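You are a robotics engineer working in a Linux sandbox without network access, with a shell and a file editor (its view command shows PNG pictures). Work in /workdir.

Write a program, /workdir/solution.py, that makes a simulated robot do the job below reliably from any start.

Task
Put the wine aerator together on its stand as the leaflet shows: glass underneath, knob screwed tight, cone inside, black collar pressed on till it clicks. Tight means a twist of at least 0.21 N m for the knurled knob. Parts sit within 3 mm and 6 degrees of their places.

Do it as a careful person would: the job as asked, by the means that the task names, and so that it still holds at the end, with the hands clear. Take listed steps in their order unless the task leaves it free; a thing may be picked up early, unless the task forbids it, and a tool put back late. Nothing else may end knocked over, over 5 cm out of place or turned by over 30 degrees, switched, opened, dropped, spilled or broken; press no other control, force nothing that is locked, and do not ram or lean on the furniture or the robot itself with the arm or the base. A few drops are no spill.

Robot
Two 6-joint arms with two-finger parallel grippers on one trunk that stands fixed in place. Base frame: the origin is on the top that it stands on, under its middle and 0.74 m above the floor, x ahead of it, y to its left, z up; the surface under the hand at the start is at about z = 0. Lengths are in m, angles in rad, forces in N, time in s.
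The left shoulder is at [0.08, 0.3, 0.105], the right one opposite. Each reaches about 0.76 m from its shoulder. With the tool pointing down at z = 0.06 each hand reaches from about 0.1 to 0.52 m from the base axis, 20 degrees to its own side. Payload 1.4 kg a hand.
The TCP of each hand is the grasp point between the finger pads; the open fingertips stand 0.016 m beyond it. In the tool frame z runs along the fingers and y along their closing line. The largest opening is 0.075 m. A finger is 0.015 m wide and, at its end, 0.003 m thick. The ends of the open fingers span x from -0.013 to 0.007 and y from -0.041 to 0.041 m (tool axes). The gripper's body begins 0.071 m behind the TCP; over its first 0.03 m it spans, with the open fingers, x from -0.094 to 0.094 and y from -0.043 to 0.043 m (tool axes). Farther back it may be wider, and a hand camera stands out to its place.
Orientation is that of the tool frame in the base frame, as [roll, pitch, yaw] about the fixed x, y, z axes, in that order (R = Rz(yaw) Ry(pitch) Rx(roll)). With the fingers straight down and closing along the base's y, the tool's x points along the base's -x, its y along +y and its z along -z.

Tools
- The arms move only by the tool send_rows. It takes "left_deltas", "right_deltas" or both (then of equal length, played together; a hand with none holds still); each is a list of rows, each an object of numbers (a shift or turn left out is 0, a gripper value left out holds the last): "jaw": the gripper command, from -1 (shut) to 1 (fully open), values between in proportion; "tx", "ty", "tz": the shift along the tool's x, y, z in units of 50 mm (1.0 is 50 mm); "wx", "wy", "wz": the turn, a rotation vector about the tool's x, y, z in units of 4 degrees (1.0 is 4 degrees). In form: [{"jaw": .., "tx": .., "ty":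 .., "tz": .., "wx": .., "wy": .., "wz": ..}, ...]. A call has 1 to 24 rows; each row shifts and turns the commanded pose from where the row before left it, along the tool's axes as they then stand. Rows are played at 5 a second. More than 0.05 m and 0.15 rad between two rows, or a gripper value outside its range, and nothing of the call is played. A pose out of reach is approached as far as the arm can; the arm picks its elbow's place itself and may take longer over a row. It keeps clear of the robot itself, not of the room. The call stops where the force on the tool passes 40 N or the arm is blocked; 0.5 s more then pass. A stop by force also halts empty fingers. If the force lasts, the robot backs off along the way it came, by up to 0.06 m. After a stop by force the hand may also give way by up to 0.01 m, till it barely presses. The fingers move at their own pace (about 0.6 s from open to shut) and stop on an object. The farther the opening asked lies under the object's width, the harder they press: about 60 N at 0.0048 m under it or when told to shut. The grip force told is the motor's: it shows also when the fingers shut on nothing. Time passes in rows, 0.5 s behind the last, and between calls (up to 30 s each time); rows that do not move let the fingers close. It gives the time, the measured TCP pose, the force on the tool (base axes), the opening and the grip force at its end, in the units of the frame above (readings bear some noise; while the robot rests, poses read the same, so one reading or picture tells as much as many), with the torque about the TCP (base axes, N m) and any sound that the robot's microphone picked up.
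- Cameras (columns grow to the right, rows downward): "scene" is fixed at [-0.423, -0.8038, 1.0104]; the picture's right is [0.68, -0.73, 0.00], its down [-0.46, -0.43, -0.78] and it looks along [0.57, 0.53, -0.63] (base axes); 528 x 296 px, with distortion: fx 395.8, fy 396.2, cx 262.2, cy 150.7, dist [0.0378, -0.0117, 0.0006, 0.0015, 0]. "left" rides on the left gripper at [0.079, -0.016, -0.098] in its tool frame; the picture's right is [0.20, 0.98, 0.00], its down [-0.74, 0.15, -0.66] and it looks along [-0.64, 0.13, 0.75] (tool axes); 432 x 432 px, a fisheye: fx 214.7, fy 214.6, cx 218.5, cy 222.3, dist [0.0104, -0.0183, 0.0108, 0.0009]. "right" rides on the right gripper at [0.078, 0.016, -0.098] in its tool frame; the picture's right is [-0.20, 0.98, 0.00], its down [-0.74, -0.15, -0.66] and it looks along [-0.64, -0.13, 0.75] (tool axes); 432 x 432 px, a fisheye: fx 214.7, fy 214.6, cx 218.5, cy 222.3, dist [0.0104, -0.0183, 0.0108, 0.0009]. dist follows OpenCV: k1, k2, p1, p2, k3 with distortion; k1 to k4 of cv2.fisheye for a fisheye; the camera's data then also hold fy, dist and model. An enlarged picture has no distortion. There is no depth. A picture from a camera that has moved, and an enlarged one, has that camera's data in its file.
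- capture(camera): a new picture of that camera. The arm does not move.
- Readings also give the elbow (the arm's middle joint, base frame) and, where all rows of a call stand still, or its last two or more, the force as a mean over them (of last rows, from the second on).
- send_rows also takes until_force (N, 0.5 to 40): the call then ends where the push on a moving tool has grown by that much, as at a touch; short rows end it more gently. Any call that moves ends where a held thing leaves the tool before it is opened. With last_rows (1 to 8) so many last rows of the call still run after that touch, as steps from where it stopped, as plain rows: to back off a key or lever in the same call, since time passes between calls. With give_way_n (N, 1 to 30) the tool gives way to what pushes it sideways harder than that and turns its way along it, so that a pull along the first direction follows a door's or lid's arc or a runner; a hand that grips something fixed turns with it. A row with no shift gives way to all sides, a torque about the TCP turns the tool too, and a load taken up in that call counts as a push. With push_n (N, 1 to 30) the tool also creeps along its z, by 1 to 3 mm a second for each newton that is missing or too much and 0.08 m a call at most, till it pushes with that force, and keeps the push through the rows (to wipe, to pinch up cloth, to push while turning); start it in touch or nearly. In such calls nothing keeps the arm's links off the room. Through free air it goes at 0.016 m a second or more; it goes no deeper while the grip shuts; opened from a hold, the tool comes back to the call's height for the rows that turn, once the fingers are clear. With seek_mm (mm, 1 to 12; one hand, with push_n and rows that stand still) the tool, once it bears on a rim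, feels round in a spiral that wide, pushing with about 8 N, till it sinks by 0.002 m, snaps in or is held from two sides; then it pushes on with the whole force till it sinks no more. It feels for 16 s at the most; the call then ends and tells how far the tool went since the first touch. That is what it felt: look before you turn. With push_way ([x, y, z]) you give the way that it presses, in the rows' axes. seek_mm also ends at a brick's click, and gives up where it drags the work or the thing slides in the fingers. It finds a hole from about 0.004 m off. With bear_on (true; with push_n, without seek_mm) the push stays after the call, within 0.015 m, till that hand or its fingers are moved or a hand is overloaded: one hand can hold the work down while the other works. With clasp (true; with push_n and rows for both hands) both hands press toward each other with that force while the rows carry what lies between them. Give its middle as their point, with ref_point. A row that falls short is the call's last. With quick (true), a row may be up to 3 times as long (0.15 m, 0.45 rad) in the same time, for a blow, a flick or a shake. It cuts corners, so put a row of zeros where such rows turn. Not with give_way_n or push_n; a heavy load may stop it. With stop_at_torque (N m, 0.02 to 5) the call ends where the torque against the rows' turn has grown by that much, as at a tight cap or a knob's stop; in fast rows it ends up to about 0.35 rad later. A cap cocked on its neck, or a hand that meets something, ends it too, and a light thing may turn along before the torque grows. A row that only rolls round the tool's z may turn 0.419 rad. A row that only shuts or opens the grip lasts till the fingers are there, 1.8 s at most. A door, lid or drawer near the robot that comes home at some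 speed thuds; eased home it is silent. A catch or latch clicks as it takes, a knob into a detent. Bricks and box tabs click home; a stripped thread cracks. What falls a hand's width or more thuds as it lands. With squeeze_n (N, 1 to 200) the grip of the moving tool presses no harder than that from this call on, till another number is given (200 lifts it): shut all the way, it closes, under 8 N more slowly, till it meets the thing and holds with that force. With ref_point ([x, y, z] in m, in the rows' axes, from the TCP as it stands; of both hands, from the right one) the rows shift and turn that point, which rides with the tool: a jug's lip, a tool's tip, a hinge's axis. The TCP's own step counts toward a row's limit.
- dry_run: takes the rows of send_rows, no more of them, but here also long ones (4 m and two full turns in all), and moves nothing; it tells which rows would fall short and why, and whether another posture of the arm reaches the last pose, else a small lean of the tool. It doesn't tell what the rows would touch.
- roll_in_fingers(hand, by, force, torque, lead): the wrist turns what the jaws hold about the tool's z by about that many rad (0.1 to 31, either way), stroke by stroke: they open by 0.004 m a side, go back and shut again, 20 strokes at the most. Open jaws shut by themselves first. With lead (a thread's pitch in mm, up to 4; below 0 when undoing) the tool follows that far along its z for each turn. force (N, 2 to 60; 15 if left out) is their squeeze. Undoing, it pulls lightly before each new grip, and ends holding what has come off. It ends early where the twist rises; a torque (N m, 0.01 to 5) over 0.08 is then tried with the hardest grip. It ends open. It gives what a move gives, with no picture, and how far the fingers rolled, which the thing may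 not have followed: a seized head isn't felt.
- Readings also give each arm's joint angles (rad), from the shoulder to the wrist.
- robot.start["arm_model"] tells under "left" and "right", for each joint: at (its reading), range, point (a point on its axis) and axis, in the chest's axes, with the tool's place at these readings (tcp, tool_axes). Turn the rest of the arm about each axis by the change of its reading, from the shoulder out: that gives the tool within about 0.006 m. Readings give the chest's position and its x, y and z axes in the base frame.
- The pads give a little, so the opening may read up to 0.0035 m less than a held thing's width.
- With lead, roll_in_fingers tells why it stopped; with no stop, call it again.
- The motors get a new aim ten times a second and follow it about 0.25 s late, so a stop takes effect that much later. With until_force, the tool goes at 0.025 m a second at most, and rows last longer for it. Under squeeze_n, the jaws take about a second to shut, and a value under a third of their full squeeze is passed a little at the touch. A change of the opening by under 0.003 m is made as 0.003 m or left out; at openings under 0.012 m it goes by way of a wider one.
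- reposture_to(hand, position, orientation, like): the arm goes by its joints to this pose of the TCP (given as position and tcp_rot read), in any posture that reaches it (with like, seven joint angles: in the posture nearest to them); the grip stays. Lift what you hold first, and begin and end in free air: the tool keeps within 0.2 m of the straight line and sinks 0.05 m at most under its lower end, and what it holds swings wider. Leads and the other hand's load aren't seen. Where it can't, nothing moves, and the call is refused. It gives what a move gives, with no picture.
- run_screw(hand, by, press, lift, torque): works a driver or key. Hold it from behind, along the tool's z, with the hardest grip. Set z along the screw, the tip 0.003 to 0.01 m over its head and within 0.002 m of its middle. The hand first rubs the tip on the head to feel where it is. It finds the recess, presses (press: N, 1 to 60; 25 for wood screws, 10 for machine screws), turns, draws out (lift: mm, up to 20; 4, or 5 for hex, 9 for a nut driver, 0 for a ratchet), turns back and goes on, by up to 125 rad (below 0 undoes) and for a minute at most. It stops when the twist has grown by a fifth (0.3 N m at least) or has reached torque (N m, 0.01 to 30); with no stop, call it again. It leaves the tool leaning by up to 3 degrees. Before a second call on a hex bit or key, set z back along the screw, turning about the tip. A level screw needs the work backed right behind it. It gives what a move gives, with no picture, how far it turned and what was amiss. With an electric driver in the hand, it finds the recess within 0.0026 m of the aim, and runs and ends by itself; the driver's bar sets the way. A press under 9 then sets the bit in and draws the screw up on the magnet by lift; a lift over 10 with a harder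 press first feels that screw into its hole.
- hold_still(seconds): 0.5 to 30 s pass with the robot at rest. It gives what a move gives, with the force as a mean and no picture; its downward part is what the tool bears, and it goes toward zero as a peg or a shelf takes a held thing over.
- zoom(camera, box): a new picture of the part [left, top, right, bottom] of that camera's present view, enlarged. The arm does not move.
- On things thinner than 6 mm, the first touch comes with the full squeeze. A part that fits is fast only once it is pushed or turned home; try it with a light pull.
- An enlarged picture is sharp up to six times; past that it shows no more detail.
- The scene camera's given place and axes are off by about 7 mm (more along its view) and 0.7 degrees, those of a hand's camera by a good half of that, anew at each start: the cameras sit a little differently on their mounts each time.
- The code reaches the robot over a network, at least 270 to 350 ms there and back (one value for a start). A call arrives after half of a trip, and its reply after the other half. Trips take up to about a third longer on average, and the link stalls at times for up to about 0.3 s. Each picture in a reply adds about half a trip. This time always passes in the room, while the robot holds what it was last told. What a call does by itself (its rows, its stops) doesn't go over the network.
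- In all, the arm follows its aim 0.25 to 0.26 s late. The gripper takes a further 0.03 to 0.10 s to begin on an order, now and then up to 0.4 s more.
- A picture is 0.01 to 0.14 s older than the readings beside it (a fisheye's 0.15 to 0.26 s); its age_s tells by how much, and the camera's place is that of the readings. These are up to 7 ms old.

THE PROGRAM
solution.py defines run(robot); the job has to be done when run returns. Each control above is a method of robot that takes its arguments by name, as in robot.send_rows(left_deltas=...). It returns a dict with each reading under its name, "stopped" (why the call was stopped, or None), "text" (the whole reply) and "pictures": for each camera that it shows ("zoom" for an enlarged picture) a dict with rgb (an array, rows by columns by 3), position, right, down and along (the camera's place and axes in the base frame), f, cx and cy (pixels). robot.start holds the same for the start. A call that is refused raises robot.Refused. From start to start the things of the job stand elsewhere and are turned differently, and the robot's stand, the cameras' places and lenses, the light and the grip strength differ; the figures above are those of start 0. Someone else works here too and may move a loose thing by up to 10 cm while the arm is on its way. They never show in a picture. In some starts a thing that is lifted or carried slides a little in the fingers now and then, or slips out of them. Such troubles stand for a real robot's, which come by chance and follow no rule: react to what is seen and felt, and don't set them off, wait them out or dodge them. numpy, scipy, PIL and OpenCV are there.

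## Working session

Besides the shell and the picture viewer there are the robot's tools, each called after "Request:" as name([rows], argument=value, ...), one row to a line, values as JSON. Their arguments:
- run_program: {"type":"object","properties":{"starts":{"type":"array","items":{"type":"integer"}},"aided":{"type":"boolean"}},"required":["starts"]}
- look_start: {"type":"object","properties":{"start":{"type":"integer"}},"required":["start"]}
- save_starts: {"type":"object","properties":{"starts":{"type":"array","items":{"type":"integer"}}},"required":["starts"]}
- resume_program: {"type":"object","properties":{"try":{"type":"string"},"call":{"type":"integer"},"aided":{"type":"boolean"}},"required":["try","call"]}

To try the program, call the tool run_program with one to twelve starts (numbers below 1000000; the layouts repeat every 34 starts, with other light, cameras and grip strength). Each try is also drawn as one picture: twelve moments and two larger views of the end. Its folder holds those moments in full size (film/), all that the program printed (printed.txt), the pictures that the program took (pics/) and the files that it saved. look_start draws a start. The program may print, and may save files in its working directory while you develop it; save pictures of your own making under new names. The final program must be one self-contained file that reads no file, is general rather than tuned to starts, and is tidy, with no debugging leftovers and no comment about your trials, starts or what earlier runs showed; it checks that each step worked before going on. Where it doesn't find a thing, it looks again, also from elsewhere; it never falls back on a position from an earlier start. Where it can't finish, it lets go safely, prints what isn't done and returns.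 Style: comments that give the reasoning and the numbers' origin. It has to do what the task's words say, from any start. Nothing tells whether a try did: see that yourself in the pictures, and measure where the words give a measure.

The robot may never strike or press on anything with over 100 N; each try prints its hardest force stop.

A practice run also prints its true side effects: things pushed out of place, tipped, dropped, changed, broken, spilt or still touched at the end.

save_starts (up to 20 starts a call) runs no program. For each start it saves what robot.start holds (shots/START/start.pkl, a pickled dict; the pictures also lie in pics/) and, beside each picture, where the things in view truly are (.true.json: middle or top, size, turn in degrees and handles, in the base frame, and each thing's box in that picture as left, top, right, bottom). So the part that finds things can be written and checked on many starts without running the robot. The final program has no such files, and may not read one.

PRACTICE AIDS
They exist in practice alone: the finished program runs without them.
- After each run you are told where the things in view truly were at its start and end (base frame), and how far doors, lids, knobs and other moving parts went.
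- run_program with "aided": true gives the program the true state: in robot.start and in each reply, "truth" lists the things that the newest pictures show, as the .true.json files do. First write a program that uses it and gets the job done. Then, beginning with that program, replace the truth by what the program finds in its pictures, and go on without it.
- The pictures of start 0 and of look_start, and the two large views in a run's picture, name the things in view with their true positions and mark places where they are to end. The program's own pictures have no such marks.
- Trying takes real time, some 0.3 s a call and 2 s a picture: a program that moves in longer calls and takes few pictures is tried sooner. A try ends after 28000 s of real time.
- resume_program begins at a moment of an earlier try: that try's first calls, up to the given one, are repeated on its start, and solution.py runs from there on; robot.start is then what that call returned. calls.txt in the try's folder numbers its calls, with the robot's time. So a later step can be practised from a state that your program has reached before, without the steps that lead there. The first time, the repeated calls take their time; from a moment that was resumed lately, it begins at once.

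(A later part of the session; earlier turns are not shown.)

```bash
cd /workdir; cat src/job.py
```

```text
# ======================================================================================================================
# The job
# ======================================================================================================================

# Where a part is tried in turn if it stands on its seat's rim: mm along the camera's ray, mm across, degrees about its
# axis. The steps are a little under the 1.5 mm that the chamfers take up.
PECKS = ((0, 0, 0), (0, 0, 0), (-1.3, 0, 1.3), (1.3, 0, -1.3), (0, 1.2, 1.3), (0, -1.2, -1.3),
         (-2.5, 0, 0), (2.5, 0, 0))
MOST_TROUBLES = 10   # one for each step, and one more


def ring(T, radius, low, high):
    """Points round a stretch of a frame's z axis, for a picture to hold."""
    return apply(T, [(x * radius, y * radius, z) for x, y in ((1, 0), (-1, 0), (0, 1), (0, -1)) for z in (low, high)])


class Job(Finder):
    """The steps of the leaflet, each checked before the next."""

    def __init__(self, robot):
        super().__init__(robot)
        self.done, self.surveyed = [], False
        self.unchecked = list(STEPS)[3:]   # the parts whose turn comes after the column stands

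    # ---- taking and leaving

    def to_rest(self, hand):
        if abs(self.belief.joints[hand] - self.planner.rest[hand]).max() > 0.1:
            self.travel(hand, self.planner.rest[hand])

    def withdraw(self, visit):
        """Open the jaws and draw them back till they are clear of the part."""
        hand = visit.grip.hand
        self.jaws(hand, visit.grip.parting)
        self.belief.relax(hand)
        self.ease(hand, moved_by(self.belief.pose(hand), visit.way))

    @contextlib.contextmanager
    def close_quarters(self, visit, rise):
        """On trouble among the parts, get clear the way the hand came: straight up with a part, else with open jaws."""
        hand = visit.grip.hand
        try:
            yield
        except Trouble:
            self.check_hold(hand)
            if self.held(hand):
                self.belief.relax(hand)
                self.ease(hand, moved_by(self.belief.pose(hand), rise * UP), 0.004)
            else:
                self.withdraw(visit)
            raise

    def check_hold(self, hand):
        """Fingers that have closed further have lost their part."""
        name = self.held(hand)
        if name and not self.grasps(hand):
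            self.lose(name)

    def reach(self, name, visit):
        """Bring the open jaws round a part, looking at it three times or more on the way in.

        Within 1.3 mm, closing jaws hardly shove it; 5 mm off, half of their room is used up."""
        hand, b = visit.grip.hand, self.belief

        def tool(back=0):
            return moved_by(b.pose(name) @ visit.spin @ visit.grip.tool, back * visit.way)

        self.to_rest(OTHER[hand])
        self.jaws(hand, visit.grip.opening)
        self.travel(hand, self.planner.solve(hand, tool(1))[0])
        self.pushed(b.root(name), 2)
        self.confirm(hand, [name, b.root(name)], needed=True)
        self.ease(hand, tool(0.55))
        with self.close_quarters(visit, 0):
            self.confirm(hand, [name])
            for _ in range(3):
                self.ease(hand, tool())
                self.confirm(hand, [name])
                miss = np.linalg.norm(between(b.pose(hand), tool())[:3])
                if miss < 0.0013:
                    break
            if miss > 0.005:
                self.planner.barred[hand].append(b.joints[hand])
                raise Trouble(f"the {hand} hand does not get round the {name}")

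    def shut(self, name, grip, squeeze):
        """Close the jaws on a part, and check by their opening that they have it."""
        self.grip[grip.hand] = grip
        self.jaws(grip.hand, 0, squeeze)
        if not self.grasps(grip.hand):
            self.lose(name)
            raise Trouble(f"the fingers shut to {self.opening[grip.hand] * 1000:.0f} mm on the {name}")

    def pick(self, name, visit):
        """Take a part, lift it straight up and look at it in the fingers."""
        hand, b = visit.grip.hand, self.belief
        rise = self.planner.rise(name)
        self.reach(name, visit)
        with self.close_quarters(visit, 0):
            self.shut(name, visit.grip, STEPS[name].squeeze)
            b.put(name, hand, inv(visit.grip.tool), visit.grip.play(1.5, 2.5))
            self.ease(hand, moved_by(b.pose(hand), rise * UP), 0.004)
        self.check_grip(name)

    def check_grip(self, name):
        """See how a part sits in the fingers. A shift that uses up the air round them calls for a new plan."""
        hand = self.belief.parent[name]
        self.confirm(hand, [name])
        tool = inv(self.belief.local[name])
        off = between(self.grip[hand].tool, tool)
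        if np.linalg.norm(off[:3]) > 0.005 or np.linalg.norm(off[3:]) > np.radians(7):
            self.grip[hand] = dataclasses.replace(self.grip[hand], tool=tool)
            raise Trouble(f"the {name} has shifted in the fingers")

    def carry(self, name, T):
        """Bring the held part to about this pose. It may slide down on the way, so it arrives higher for a look."""
        b = self.belief
        hand = b.parent[name]
        self.to_rest(OTHER[hand])
        self.travel(hand, self.planner.above(hand, T @ inv(b.local[name]), self.opening[hand]))
        self.jolted(name, 1, 1.5)
        self.check_grip(name)
        self.ease(hand, T @ inv(b.local[name]))

    def set_down(self, name, visit, spot):
        """Leave the held part on the table; 1 mm of overshoot makes sure that it touches."""
        hand, b = visit.grip.hand, self.belief
        self.carry(name, moved_by(spot @ visit.spin, 0.03 * UP))
        with self.close_quarters(visit, 0.03):
            for height in (0.008, -0.001):
                self.ease(hand, moved_by(spot @ visit.spin, height * UP) @ inv(b.local[name]), 0.003, free=height > 0)
        b.put(name, None, spot, on_table(spot, 2.5, 2))
        self.withdraw(visit)
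        self.confirm(hand, [name], needed=True)

    # ---- fitting

    def seat_view(self, name, hand, aside=False):
        """Measure the held part against the mouth of its seat."""
        b, step = self.belief, STEPS[name]
        mouth = b.pose(step.on) @ seat_of(name) @ shift(z=(step.depth - step.free) / 1000)
        P = ring(mouth, min(SHAPES[name].high[1] + 0.008, 0.04), -0.02, 0.03)
        self.jolted(name, 0.3, 0.4)
        # Of the column little but the stud shows under the knob, so the wooden arm round it is measured too.
        names = ["arm"] * (name == "knob") + [step.on, name]
        # The glass's foot hardly shows in the dish, and a search for it would end on the dish's rim.
        (self.look if name == "glass" else self.confirm)(hand, names, P)
        if aside:
            self.look_aside(hand, names, np.vstack([P, apply(b.pose(name), SHAPES[name].skin)]))

    def line_up(self, name, hand, goal):
        """Let the held part hang at goal(). The chamfers take up 1.5 mm or more; half of that is aimed for."""
        b = self.belief
        for k in range(6):
            self.ease(hand, goal() @ inv(b.local[name]), 0.004)
            self.seat_view(name, hand, k < 2)
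            off = between(b.pose(name), goal())
            self.say("line up", name, (off[:3] * 1000).round(1), np.degrees(off[3:]).round(1))
            if (np.linalg.norm(off[:2]) < (0.0008 if k < 3 else 0.0012) and abs(off[2]) < 0.003
                    and np.linalg.norm(off[3:]) < 0.015):
                return
        if np.linalg.norm(off[:2]) > 0.002 or np.linalg.norm(off[3:]) > 0.04:
            raise Trouble(f"the {name} can't be lined up with its seat")

    def lower(self, name, hand, goal, mouth):
        """Lower the part for as long as it is seen to follow, and tell whether it has gone in.

        The force readings are too coarse for this, as a few newtons already move the stand. On the chamfers a part
        stops 2.5 mm in at the most. Once it is past them the seat guides it, and its weight takes it home."""
        b, past = self.belief, mouth - min(0.0042, 0.55 * mouth)

        def sink(height, force=0):
            """Aim at this height over the seat, and give the height that the part is then seen at."""
            T = goal(height) @ inv(b.local[name])
            self.ease(hand, T, 0.002, False, push_bias(hand, self.planner.solve(hand, T)[0], goal(mouth)[:3, 3], force))
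            b.relax(hand, 0.008)
            self.seat_view(name, hand)
            off = between(goal(0), b.pose(name))
            b.relax(hand)
            self.say("down", name, round(height * 1000, 1), force, (off[:3] * 1000).round(1), np.degrees(off[3:]).round(1))
            return off[2]

        def coax(level, wanted):
            """An aim below where the part stands bends the soft wrist and cocks it. A plumb force lets it slide on."""
            for force in (1.5, 3):
                if wanted <= level < mouth + 0.001:
                    level = sink(level, force)
            return level

        level = coax(sink(max(mouth - 0.006, 0)), past)
        if level >= past:
            return False
        while level > 0.0015:
            height = level - 0.014 if level > 0.017 else -0.0005
            level = sink(height)
            if height < 0 or level > height + 0.005:
                break
        coax(level, 0.004)
        return True

    def fit(self, name, visit):
        """Set the held part into its seat and let go."""
        hand, b, step = visit.grip.hand, self.belief, STEPS[name]
        depth, mouth = step.depth / 1000, (step.depth - step.free) / 1000

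        def goal(height, aside=np.zeros(3), degrees=0):
            T = b.pose(step.on) @ seat_of(name) @ shift(z=height) @ visit.spin @ turn(2, np.radians(degrees))
            return moved_by(T, aside)

        self.carry(name, goal(depth + HOVER))
        self.pushed("base", 1)
        b.redraw(step.on + " size", SIZE ** 2)
        for thing in dict.fromkeys(("base", step.on)):
            self.confirm(hand, [thing])
        self.look_aside(hand, ["base"])
        # The distance from the hand's camera is least sure, so a part on the rim is first tried nearer and farther.
        ray = unit((b.pose(name) - b.pose(hand + " camera"))[:3, 3] * [1, 1, 0])
        with self.close_quarters(visit, depth + 0.004):
            if step.free:
                self.line_up(name, hand, lambda: goal(depth + 0.004))
            for along, across, degrees in PECKS:
                aside = (along * ray + across * np.cross(UP, ray)) / 1000
                self.line_up(name, hand, lambda: goal(mouth + 0.004, aside, degrees))
                if self.lower(name, hand, lambda height: goal(height, aside, degrees), mouth):
                    break
            else:
                raise Trouble(f"the {name} stands on the rim of its seat")
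            if name == "collar":
                self.press(hand)
            if name == "glass":
                # The dish leaves it 2.8 mm of play a side, so it has to be centred just over the dish's floor.
                self.line_up(name, hand, lambda: goal(0.003))
                self.ease(hand, goal(0) @ inv(b.local[name]), 0.002, False)
            else:
                # Aimed at where it is, the hand doesn't spring away when the jaws open.
                self.ease(hand, b.pose(hand), free=False)
        # A part that is let go short of its seat drops home, or else it sticks, cocked.
        short = max(1000 * between(goal(0), b.pose(name))[2] - 2, 0)
        play = [2, 2, 0.5] if name == "glass" else [0.7, 0.7, 2 + short]
        b.put(name, step.on, seat_of(name), play_of(name, play, np.array([1, 1, 2.5]) + 0.5 * short))
        if step.on != "base":
            self.jolted(step.on, 0.2, 0.5)
        self.withdraw(visit)
        self.confirm(hand, [name, step.on], needed=True)
        if short > 1 or not self.seated(name):
            self.look_aside(hand, [name, step.on])

    def seated(self, name):
        """Whether a part is in its place, to four fifths of the 3 mm and 6 degrees that are allowed."""
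        b = self.belief
        if b.parent[name] != STEPS[name].on:
            return False
        off = between(seat_of(name), b.local[name])
        self.say("seated?", name, (off[:3] * 1000).round(1), np.degrees(off[3:]).round(1))
        if name == "knob":
            # Once the thread has it, it can't be lifted off; it only has to be turned down.
            return off[2] < 0.0035
        return (max(np.linalg.norm(off[:2]), abs(off[2])) < 0.0024
                and np.linalg.norm(off[3:5 + bool(STEPS[name].ways)]) < np.radians(4.8))

    def press(self, hand):
        """Bear down on the gripped collar, harder by 4 N at a time, until it is heard to snap."""
        T, mouth = self.belief.pose(hand), apply(self.belief.pose("collar"), 0.02 * UP)
        q = self.planner.solve(hand, T)[0]
        for force in range(4, PRESS + 1, 4):
            if "snap" in self.heard:
                break
            self.ease(hand, T, 0.004, False, push_bias(hand, q, mouth, force))
            self.say("press", force, self.reply[hand + "_wrist_force"], self.heard)
        self.ease(hand, T, 0.004, False)

    def press_again(self):
        """Grip a collar that sits on the body but has not clicked, and press it."""
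        visit = cheapest(self.planner.somehow(self.planner.gives, "collar"))
        if visit is None:
            raise Trouble("no grip can press the collar")
        self.reach("collar", visit)
        with self.close_quarters(visit, 0):
            self.shut("collar", visit.grip, STEPS["collar"].squeeze)
            self.press(visit.grip.hand)
        self.withdraw(visit)
        if "snap" not in self.heard:
            raise Trouble("the collar has not clicked")

    def tighten(self):
        """Turn the knob clockwise, stroke by stroke, until it holds the twist TIGHT."""
        b, visit = self.belief, self.planner.somehow(self.planner.strokes)
        if visit is None:
            raise Trouble("no grip can turn the knob")
        hand, half = visit.grip.hand, visit.half

        def tool(angle):
            return b.pose("column") @ shift(z=b.local["knob"][2, 3]) @ visit.spin @ turn(2, angle) @ visit.grip.tool

        def swing(start, end, force=0, lift=0):
            """Turn about the stud while bearing down with that force, and give the twist that the knob then holds."""
            poses = [moved_by(tool(a), lift * UP) for a in np.linspace(start, end, 2 + int(abs(end - start) / 0.13))]
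            Q = self.planner.solve(hand, np.array([*poses, tool(end)] if lift else poses[1:]))[0]
            self.play(hand, self.shaken(hand, Q + [push_bias(hand, q, b.pose("knob")[:3, 3], force) for q in Q]))
            return self.reply[hand + "_wrist_torque"][2]

        def gap():
            """How far the knob still is over the wooden arm; one picture shows both, so the hand's error drops out."""
            return (inv(b.pose("arm")) @ b.pose("knob"))[2, 3] - (KNOB_HOME - seat_of("arm")[2, 3])

        def centre():
            """Measure the knob anew: a grip beside its axis would drag the stand about."""
            self.anchor(hand)
            self.pushed("base", 0.5)
            b.loosen("knob", spread([0, 0, 0.3], 0))
            self.confirm(hand, ["knob", "arm"], ring(b.pose("knob"), 0.03, -0.04, 0.025))

        def firm_stroke(wanted, force):
            """Feel the way in steps of 10 degrees, and stop too if the stand turns along; then ease the twist off.

            Gives the last angle and the top twist."""
            stops, before, top = np.linspace(half, -half, 1 + int(2 * half / 0.17)), b.pose("base"), 0
            for start, angle in zip(stops, stops[1:]):
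                twist = swing(start, angle, force)
                top = max(top, twist)
                self.say("   step", round(np.degrees(angle)), twist, self.reply[hand + "_wrist_force"])
                if top > 0.12:
                    self.pushed("base", 2)
                    self.look_aside(hand, ["base", "arm"])
                if twist >= wanted or abs(between(before, b.pose("base"))[5]) > np.radians(3):
                    break
            swing(angle, angle + 0.05)
            return angle + 0.05, top

        self.reach("knob", visit)
        angle, twist, firm, wanted, force = 0, 0, False, TIGHT, HOLD_DOWN
        # The stud's free 7 mm take 5.6 turns.
        needed = 5.6 * np.pi / half
        with self.close_quarters(visit, 0):
            for stroke in range(int(1.4 * needed) + 6):
                self.jaws(hand, visit.grip.parting)
                centre()
                # The fingertips are only 5 mm over the wooden arm, so they go back over it 6 mm higher.
                swing(angle, half, lift=0.006)
                centre()
                if np.linalg.norm(between(b.pose(hand), tool(half))[:2]) > 0.0008:
                    self.ease(hand, tool(half))
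                # A light grip slips, at about 0.15 N m, before it drags the stand round. It serves till the knob is
                # nearly down, the twist rises over the wrist's own 0.12 N m, or the strokes should long have sufficed.
                firm = firm or gap() < 0.4 * PITCH or twist > 0.12 or stroke > 1.1 * needed
                self.shut("knob", visit.grip, 200 if firm else 18)
                angle, twist = firm_stroke(wanted, force) if firm else (-half, swing(half, -half))
                self.say("stroke", firm, round(gap() * 1000, 1), round(np.degrees(angle)), twist)
                if firm and twist >= wanted:
                    break
                if firm and twist > 0.2:
                    # The stand or the pads gave way first: bear down harder, and give up a part of the margin.
                    wanted, force = max(wanted - 0.03, 0.27), min(force + 4, 2 * HOLD_DOWN)
                elif twist < 0.12:
                    b.local["knob"] = shift(z=-PITCH * (half - angle) / (2 * np.pi)) @ b.local["knob"]
            else:
                raise Trouble("the knob does not get tight")
        self.withdraw(visit)
        b.put("arm", "column", seat_of("arm"), play_of("arm", 0.3, [0.4, 0.4, 1.5]))
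        b.put("knob", "column", shift(z=KNOB_HOME), play_of("knob", [0.3, 0.3, 3], 0.5))
        self.pushed("base", 2)
        self.confirm(hand, ["base", "arm", "knob"])
        # Under the 3 mm that are allowed, by what the fit may err.
        if gap() > 0.0022:
            raise Trouble("the knob binds before it is down")

    # ---- the whole job

    def move(self, name, plan):
        """Carry out a plan. A grip that leads to trouble is thought less of the next time."""
        try:
            if self.belief.parent[name] not in SIDE:
                self.pick(name, plan.take)
            if plan.spot is None:
                self.fit(name, plan.give)
            else:
                self.set_down(name, plan.give, plan.spot)
        except Trouble:
            self.planner.failed[name, plan.take.grip.key] += 0.5
            raise

    def put_aside(self, name):
        """Leave a held part on a free spot of the table."""
        plan = self.planner.somehow(self.planner.aside, name, self.grip[self.belief.parent[name]])
        if plan is None:
            raise Trouble(f"no place is found to put the {name} down")
        self.move(name, plan)

    def advance(self, name):
        """Do the next thing that a step needs."""
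        b = self.belief
        if not self.seated(name):
            grip = self.grip.get(b.parent[name])
            plan = self.planner.somehow(self.planner.plan, name, grip)
            if grip and (plan is None or self.planner.failed[name, grip.key] >= 1):
                self.put_aside(name)
            elif plan is None:
                for hand in SIDE:
                    self.planner.choose_rest(hand)
                # It may have been seen wrongly, so it is looked for afresh.
                self.lose(name)
                raise Trouble(f"no way is found to bring the {name} to its place")
            else:
                self.say("plan", name, round(plan.cost, 1), plan.take.grip.hand, plan.spot is not None)
                self.move(name, plan)
            return
        if name == "knob":
            self.tighten()
        if name == "collar" and "snap" not in self.heard:
            self.press_again()
        self.done.append(name)

    def make_room(self):
        """Before anything is built, move those parts away that the stand would come to bar."""
        while self.unchecked:
            name = self.unchecked[0]
            if self.belief.parent[name] in SIDE:
                self.put_aside(name)
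            if plan := self.planner.rescue(name):
                self.say("rescue", name)
                self.move(name, plan)
            self.unchecked.pop(0)

    def go_on(self):
        """Find what is missing, and work on the first step that is still to do."""
        self.find_lost()
        if not self.surveyed:
            for hand in SIDE:
                self.planner.choose_rest(hand)
            self.surveyed = True
        self.done = [name for name in self.done if name not in self.undone()]
        self.make_room()
        if self.undone():
            self.advance(self.undone()[0])

    def undone(self):
        """The steps that were never finished, or whose part has left its seat since."""
        return [name for name, step in STEPS.items()
                if name not in self.done or self.belief.parent.get(name) != step.on]

    def clear(self, hand):
        """Empty a hand and take it away from the stand."""
        if name := self.held(hand):
            self.put_aside(name)
        self.to_rest(hand)

    def attempt(self, action, *arguments):
        """Tell whether an action goes well. If not, say why, and feel what the hands still hold."""
        try:
            action(*arguments)
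        except Trouble as trouble:
            print(f"Trouble: {trouble}.")
            for hand in SIDE:
                self.check_hold(hand)
            return False
        return True

    def report(self):
        """Say what is not done, and what no camera sees in its place any more now that the hands are clear."""
        undone = self.undone()
        unseen = [name for name in STEPS if name not in (*undone, "cone")
                  and not any(self.look(camera, [name], roam=1)[name] for camera in CAMERAS)]
        print(f"Not done: {', '.join(undone)}." if undone else "All steps are done.")
        if unseen:
            print(f"Not seen in place at the end: {', '.join(unseen)}.")

    def work(self):
        """Go on until all is done or too much has gone wrong; either way, end with empty hands clear of the stand."""
        for hand in SIDE:
            self.find_fingers(hand)
        troubles = 0
        # A step takes two rounds, to place its part and to finish it, and one more if the part is set down between.
        for _ in range(4 * len(STEPS) + 2 * MOST_TROUBLES):
            troubles += not self.attempt(self.go_on)
            if not self.undone() or troubles > MOST_TROUBLES:
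                break
        self.attempt(self.find_lost)
        for hand in SIDE:
            for _ in range(3):
                if self.attempt(self.clear, hand):
                    break
        self.attempt(self.report)


def run(robot):
    Job(robot).work()
```

```bash
cd /workdir; cat src/find.py
```

```text
LOOKS = 10   # five raised poses for each arm cover the table in reach more than once
# What counts as a fair and as a strong sighting. Straight edges are met by chance more often than round ones, and the
# glass's are faint. Chance seldom reaches the first; a thing in plain view is well over the second.
MERITS = {"straight": (0.22, 0.34), "round": (0.17, 0.27), "clear": (0.12, 0.25)}


@dataclasses.dataclass
class Trace:
    """What is known of a missing thing."""
    place: np.ndarray = None   # where it was last, if it has been seen at all
    seat: np.ndarray = None    # how it sat on the part that takes it, if it may still be there
    fell: bool = False         # whether it may lie on its side


@dataclasses.dataclass
class Trial:
    """A guess at what a picture shows, with the belief that would follow from it."""
    merit: float
    name: str
    T: np.ndarray
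    eye: np.ndarray
    belief: dict

    def unlike(self, other):
        axis = 0 if self.name in ("base", "arm") else 2
        return self.name != other.name or self.T[:3, axis] @ other.T[:3, axis] < 0.7

    def near(self, place):
        """Within what a camera may err before it has been checked against the others."""
        return place is not None and np.linalg.norm((self.T[:3, 3] - place)[:2]) < 0.035

    def bears_out(self, other):
        """What only looks like a thing, on the floor say, is not in the same place when seen from elsewhere."""
        return self.near(other.T[:3, 3]) and not self.unlike(other) and np.linalg.norm(self.eye - other.eye) > 0.05


class Finder(Rig):
    """Finds the things at the start, and again whenever one has been moved or has slipped from the fingers."""

    def __init__(self, robot):
        super().__init__(robot)
        self.lost = {name: Trace() for name in SHAPES}
        self.hints = []   # sightings that wait for a second look

    def lose(self, name):
        """Strike a thing and all on it from the belief, and note where it was last."""
        b = self.belief
        for other in [other for other, parent in b.parent.items() if parent == name]:
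            self.lose(other)
        held = b.parent[name] in SIDE
        seat = seat_of(name) if held else b.parent[name] and b.local[name]
        self.lost[name] = Trace(b.pose(name)[:3, 3], seat, b.parent[name] is not None)
        b.forget(name)

    def confirm(self, hand, names, P=None, needed=False):
        """Measure things with a hand's camera. Where that fails, all cameras try again; only then is a thing lost.

        Needed: the first thing has to show. A part that the fingers still feel is never lost: it has slid or swivelled
        in them, and is searched for more widely."""
        names = list(dict.fromkeys(names))
        for name, seen in self.look(hand, names, P, 1).items():
            if seen is False or (seen is None and needed and name == names[0]):
                felt = name == self.held(hand) and self.grasps(hand)
                if not any(self.look(camera, [name], roam=3 if felt else 1)[name]
                           for camera in (hand, "scene", OTHER[hand])):
                    if not felt:
                        self.lose(name)
                    raise Trouble(f"the {name} is not where it was")

    def panorama(self, camera, P, grain=0.0009):
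        """Enlarged pictures of the points P, put together as one, with pixels of about that size at the points.

        Halved at the end, it shows the cone's 12 mm stem over six pixels wide. Each picture is exposed for itself, so
        its colours are brought to those of a plain one."""
        plain = self.picture(camera)
        C = apply(inv(plain.T), P)
        u = plain.pixels(C)
        C = C[(abs(C[:, :2]) < 1.2 * C[:, 2:]).all(1) & (u > 0).all(1) & (u < plain.size).all(1)]
        if len(C) < 10:
            return None
        flat = C[:, :2] / C[:, 2:]
        low, span = flat.min(0) - 0.02, np.ptp(flat, axis=0) + 0.04
        f = min(np.clip(np.median(C[:, 2]) / grain, 1.3 * plain.f[0], 6 * plain.f[0]), 1500 / np.sqrt(span.prod()))
        whole = copy.copy(plain)
        whole.f, whole.c, whole.model, whole.size = np.array([f, f]), -low * f, None, (span * f).astype(int)
        x, y = np.meshgrid(*(low[k] + np.arange(whole.size[k], dtype=np.float32) / f for k in (0, 1)))
        at = plain.pixels(np.stack([x, y, np.ones_like(x)], -1)).astype(np.float32)
        ground = cv2.remap(plain.rgb, at, None, cv2.INTER_CUBIC, borderMode=cv2.BORDER_REPLICATE)
        whole.rgb = ground.copy()
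        step = span / np.ceil(span * f / (0.9 * plain.size))
        for cell in np.unique(((flat - low) / step).astype(int), axis=0):
            corners = low + (cell + [[-0.05, -0.05], [1.05, 1.05]]) * step
            tile = self.picture(camera, apply(plain.T, np.c_[corners, [1, 1]]))
            if tile.model in (None, "pinhole"):
                k = f / tile.f
                rgba = np.dstack([tile.rgb, np.full(tile.rgb.shape[:2], 255, np.uint8)])
                rgba = cv2.warpAffine(rgba, np.c_[np.diag(k), whole.c - k * tile.c], tuple(whole.size.tolist()))
                inside = rgba[..., 3] == 255
                if inside.any():
                    new, old = rgba[inside][:, :3], ground[inside]
                    weight = old.sum(1, float) ** 2 * (old.max(1) < 240) + 1e-3
                    whole.rgb[inside] = np.clip(new * (weight @ (old + 1.0)) / (weight @ (new + 1.0)), 0, 255)
        return whole.halved()

    def open_pixels(self, view):
        """Which pixels show neither the robot nor a thing whose place is known."""
        b = self.belief
        ball = unit(np.random.default_rng(0).normal(size=(60, 3)))
        clouds = [apply(T, SHAPES[name].skin) for name, T in self.planner.things(["glass"]).items()]
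        rough = [MAST_BALLS[:, :4], *(foot[:, :4] for foot in FOOT_BALLS.values())]
        for hand, s in SIDE.items():
            centres, radii, air = arm_balls(hand, b.joints[hand] + b.correction(hand), self.opening[hand])
            rough.append(np.c_[centres, radii + air][np.linalg.norm(centres - view.T[:3, 3], axis=1) > 0.12])
            clouds += [apply(b.pose(hand), solid.points) for solid in gripper(round(self.opening[hand] * 1000)).solids]
            clouds.append(np.array([(0.06 + x, 0.3 * s + y, 0.005) for x in (-0.04, 0.04) for y in (-0.105, 0.105)]))
        rough = np.vstack(rough)
        mask = shadow(view, [*clouds, *(rough[:, None, :3] + rough[:, None, 3:] * ball)])
        return cv2.erode((~mask).astype(np.uint8), np.ones((5, 5)), borderValue=0) > 0

    def suppose(self, name, T, camera):
        """Put a thing where a camera has sighted it: its place is then known only through that camera's."""
        b, shape = self.belief, SHAPES[name]
        b.put(name, None, T, on_table(T, 100, 40 * turnable(name, T)))
        ray = unit(T[:3, 3] - b.pose(camera + " camera")[:3, 3])
        # A sighting is as coarse as its grid, and a long thing may be a tenth of its length off along itself.
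        across = ((np.eye(3) - np.outer(ray, ray)) @ T[:3, :3]
                  * np.maximum(1.2 * search_step(name), 0.1 * (shape.high - shape.low)))
        H = np.zeros((6, 6))
        H[:3, :3] = np.linalg.pinv(across @ across.T, 1e-6)
        H[5, 5] = 1 / np.radians(7) ** 2
        b.learn(b.seen_from(name, camera + " camera")[1], H, np.zeros(6))

    def trial(self, view, name, T):
        """Fit a thing near pose T. The merit grows with how well it fits all round, and with how much of it shows."""
        b, kept = self.belief, copy.deepcopy(vars(self.belief))
        self.suppose(name, T, view.camera)
        merit, lesson, T = self.match(view, name)
        if merit:
            E = outline(view, SHAPES[name], T, self.screens(view.camera, name), 3.0)
            shown = len(E) / len(outline(view, SHAPES[name], T, (), 3.0, -np.inf))
            # Only its tenon and stud tell the column's ends apart, and only its square head the wooden arm's.
            telling = E[:, 2] > 0.133 if name == "column" else (E[:, 0] < 0.02) | (name != "arm")
            if name == "glass":
                # Other things show through it, and their strong edges say nothing for it.
                telling = sample(view, self.open_pixels(view), apply(T, E[:, :3]))
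                shown *= telling.mean()
            merit = (merit / 2 + weakest_support(view, E, T, telling)) * shown ** (0.5 if name == "leaflet" else 1)
            b.learn(*lesson)
        after = dict(vars(b))
        vars(b).update(kept)
        return Trial(merit or 0, name, T, view.T[:3, 3], after)

    def identify(self, camera, name, poses, tumbled):
        """Enlarge each sighting, and take the best that fits a tenth better than anything unlike it.

        One picture is enough for a strong fit. A fair one needs a second, as does any where the thing was just missed."""
        fair, strong = MERITS["straight" if name in TURNED else "clear" if SHAPES[name].clear else "round"]
        found, hints = [], [hint for hint in self.hints if hint.name == name]
        poses = poses + [hint.T for hint in hints[-3:] if self.in_sight(camera, self.belief.joints, hint.T[None, :3, 3])]
        for T in poses:
            view = self.picture(camera, padded(apply(T, SHAPES[name].skin), 0.012 + 3 * search_step(name)))
            trials = [self.trial(view, name, T)]
            if trials[0].merit > 0.7 * fair:
                trials += [self.trial(view, *rival) for rival in rivals(name, T, tumbled)]
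            top = max(trials, key=lambda trial: trial.merit)
            if top.name == name and top.merit > max([fair] + [1.1 * t.merit for t in trials if t.unlike(top)]):
                if any(map(top.bears_out, hints)) or (top.merit > strong and not top.near(self.lost[name].place)):
                    found.append(top)
                else:
                    self.hints.append(top)
            self.say("sighted", camera, name, T[:2, 3].round(3), [(round(float(t.merit), 2), t.name) for t in trials])
        if found:
            vars(self.belief).update(max(found, key=lambda trial: trial.merit).belief)
            del self.lost[name]

    def scan(self, camera, spots, strictness):
        """Look for the missing things on these spots with one camera."""
        b = self.belief
        if camera in SIDE:
            # The known things in its view first tell how this camera really stands.
            view = self.picture(camera)
            for name in ("base", "arm", "body", "collar", "column", "dish"):
                if name in b.local:
                    self.measure(view, name)
        view = self.panorama(camera, np.vstack([spots, spots + (0.2 if "leaflet" in self.lost else 0.09) * UP]))
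        if view is None:
            return
        tint = tints(view, self.open_pixels(view))
        for name in [name for name in COLOURS if name in self.lost]:
            view.T, tumbled = b.pose(camera + " camera"), self.lost[name].fell or strictness < 0.9
            rests = RESTS[name][:3 if tumbled else 1]
            poses = sightings(view, self.open_pixels(view), tint, name, rests, spots, strictness)
            self.identify(camera, name, poses, tumbled)

    def in_sight(self, camera, joints, P):
        """Which points a camera sees past the robot and the leaflet, with the arms at these joint readings.

        Beyond 0.7 m, or 48 degrees from its axis, a hand's camera shows too little of a small part."""
        b, screens = self.belief, [MAST_BALLS[:, :4], *(foot[:, :4] for foot in FOOT_BALLS.values())]
        T = b.pose("scene camera")
        for hand in SIDE:
            q = joints[hand] + b.correction(hand)
            centres, radii, _ = arm_balls(hand, q, 0.075)
            if hand == camera:
                T = fk(hand, q) @ b.local[hand + " camera"]
                radii = np.where(np.linalg.norm(centres - T[:3, 3], axis=1) < 0.06, 0, radii)
            screens.append(np.c_[centres, radii][radii > 0])
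        screens = np.vstack(screens)
        C = apply(inv(T), P)
        u = self.lens[camera].pixels(C) / self.lens[camera].size
        seen = ((abs(C[:, :2]) < 1.1 * C[:, 2:]).all(1) & (abs(u - 0.5) < 0.47).all(1)
                & ((C[:, 2] < 0.7) | (camera == "scene")))
        seen[seen] = ~Balls(screens[:, :3], screens[:, 3]).hides(P[seen], T[:3, 3], 0.008)
        if "leaflet" in b.local:
            back = inv(b.pose("leaflet"))
            seen[seen] = ~SHAPES["leaflet"].hides(apply(back, P[seen]), apply(back, T[:3, 3]), 0.01)
        return seen

    def next_view(self, wanted, fresh):
        """Raise an arm to where its camera, or the scene's past it, sees most of the wanted spots. Gives the hand."""
        options, P = [], SPOTS + 0.02 * UP
        for hand in SIDE:
            for q, cost in zip(*self.planner.lookouts(hand)):
                joints = {**self.belief.joints, hand: q}
                gain = (wanted @ self.in_sight(hand, joints, P)
                        + wanted[fresh] @ self.in_sight("scene", joints, P[fresh]))
                options.append((gain / (1 + cost) / (1 + 3 * bool(self.held(hand))), hand, q))
        if not options:
            raise Trouble("no arm can be raised to look round")
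        _, hand, q = max(options, key=lambda option: option[0])
        now = self.belief.joints[hand]
        if fk(hand, now)[2, 3] < 0.2:
            # With things unseen about, a low hand first goes up and inward, and only then sideways.
            raised = np.r_[now[0], q[1:4], 0, 0]
            other = self.belief.joints[OTHER[hand]]
            if self.planner.clearance(hand, raised[None], 0.075, self.planner.things(), other)[0] > 0.01:
                self.travel(hand, raised)
        self.travel(hand, q)
        return hand

    def check_seats(self, strictness):
        """A part that was on the stand, or over it, may be in its seat. A fit 3 mm under that is the empty seat's."""
        b = self.belief
        for name, step in STEPS.items():
            if (name in self.lost and self.lost[name].seat is not None
                    and step.on in b.local and b.root(step.on) == "base"):
                kept, seat = copy.deepcopy(vars(b)), self.lost[name].seat
                b.put(name, step.on, seat, play_of(name, [1, 1, 3], [2, 2, 3]))
                seen = [self.look(camera, [name], least=0.22 * strictness)[name] for camera in CAMERAS]
                if any(seen) and b.local[name][2, 3] > min(seat[2, 3], KNOB_HOME) - 0.003:
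                    del self.lost[name]
                else:
                    vars(b).update(kept)
        if "cone" in self.lost and b.parent.get("collar") == "body":
            # The collar shuts the cone in and hides it.
            b.put("cone", "body", seat_of("cone"), play_of("cone", 1, 2))
            del self.lost["cone"]

    def find_lost(self):
        """Find all that is missing: first from where the cameras are, then from one raised pose after another.

        What was seen before is first looked for within 0.16 m: the 0.1 m that it may be moved, and its own size.
        From the fifth look on, each is 4 % less strict about where a closer look is worth its while."""
        if not self.lost:
            return
        b, places = self.belief, [trace.place for trace in self.lost.values()]
        away = np.min([np.zeros(len(SPOTS)) if p is None else np.linalg.norm(SPOTS[:, :2] - p[:2], axis=1)
                       for p in places], 0)
        # Wanted: how much a spot is worth a look. Fresh: the arms have so far hidden it from the scene camera.
        wanted, fresh, cameras = 0.05 + 1 / (1 + (away / 0.13) ** 3), np.ones(len(SPOTS), bool), CAMERAS
        self.hints = []
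        for k in range(LOOKS):
            strictness, old = min(1.0, 1.12 - 0.04 * k), len(self.hints)
            for camera in cameras:
                seen = self.in_sight(camera, b.joints, SPOTS + 0.02 * UP) & (away < 0.16 + 0.4 * k)
                if self.lost and seen.any():
                    self.scan(camera, SPOTS[cKDTree(SPOTS[seen]).query(SPOTS)[0] < 0.07], strictness)
                wanted[seen & (fresh | (camera != "scene"))] *= 0.2
                fresh &= ~seen | (camera != "scene")
            for hint in self.hints[old:]:
                # The few spots round a hint count about as much as a whole view of others.
                wanted[np.linalg.norm(SPOTS - hint.T[:3, 3], axis=1) < 0.045] += 30 * (hint.name in self.lost)
            self.check_seats(strictness)
            self.planner.map_room()
            if not self.lost or k == LOOKS - 1:
                break
            # While things are missing, the arms keep above the tallest loose part, the body with its 86 mm.
            self.planner.floor = 0.09
            try:
                beyond = np.maximum(outside(self.planner.table, SPOTS), 0)
                cameras = "scene", self.next_view(wanted / (1 + (beyond / 0.1) ** 2), fresh)
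            finally:
                self.planner.floor = 0
        # A leaflet that no camera sees is not in the way.
        self.lost.pop("leaflet", None)
        if self.lost:
            raise Trouble(f"not found: {', '.join(self.lost)}")
```

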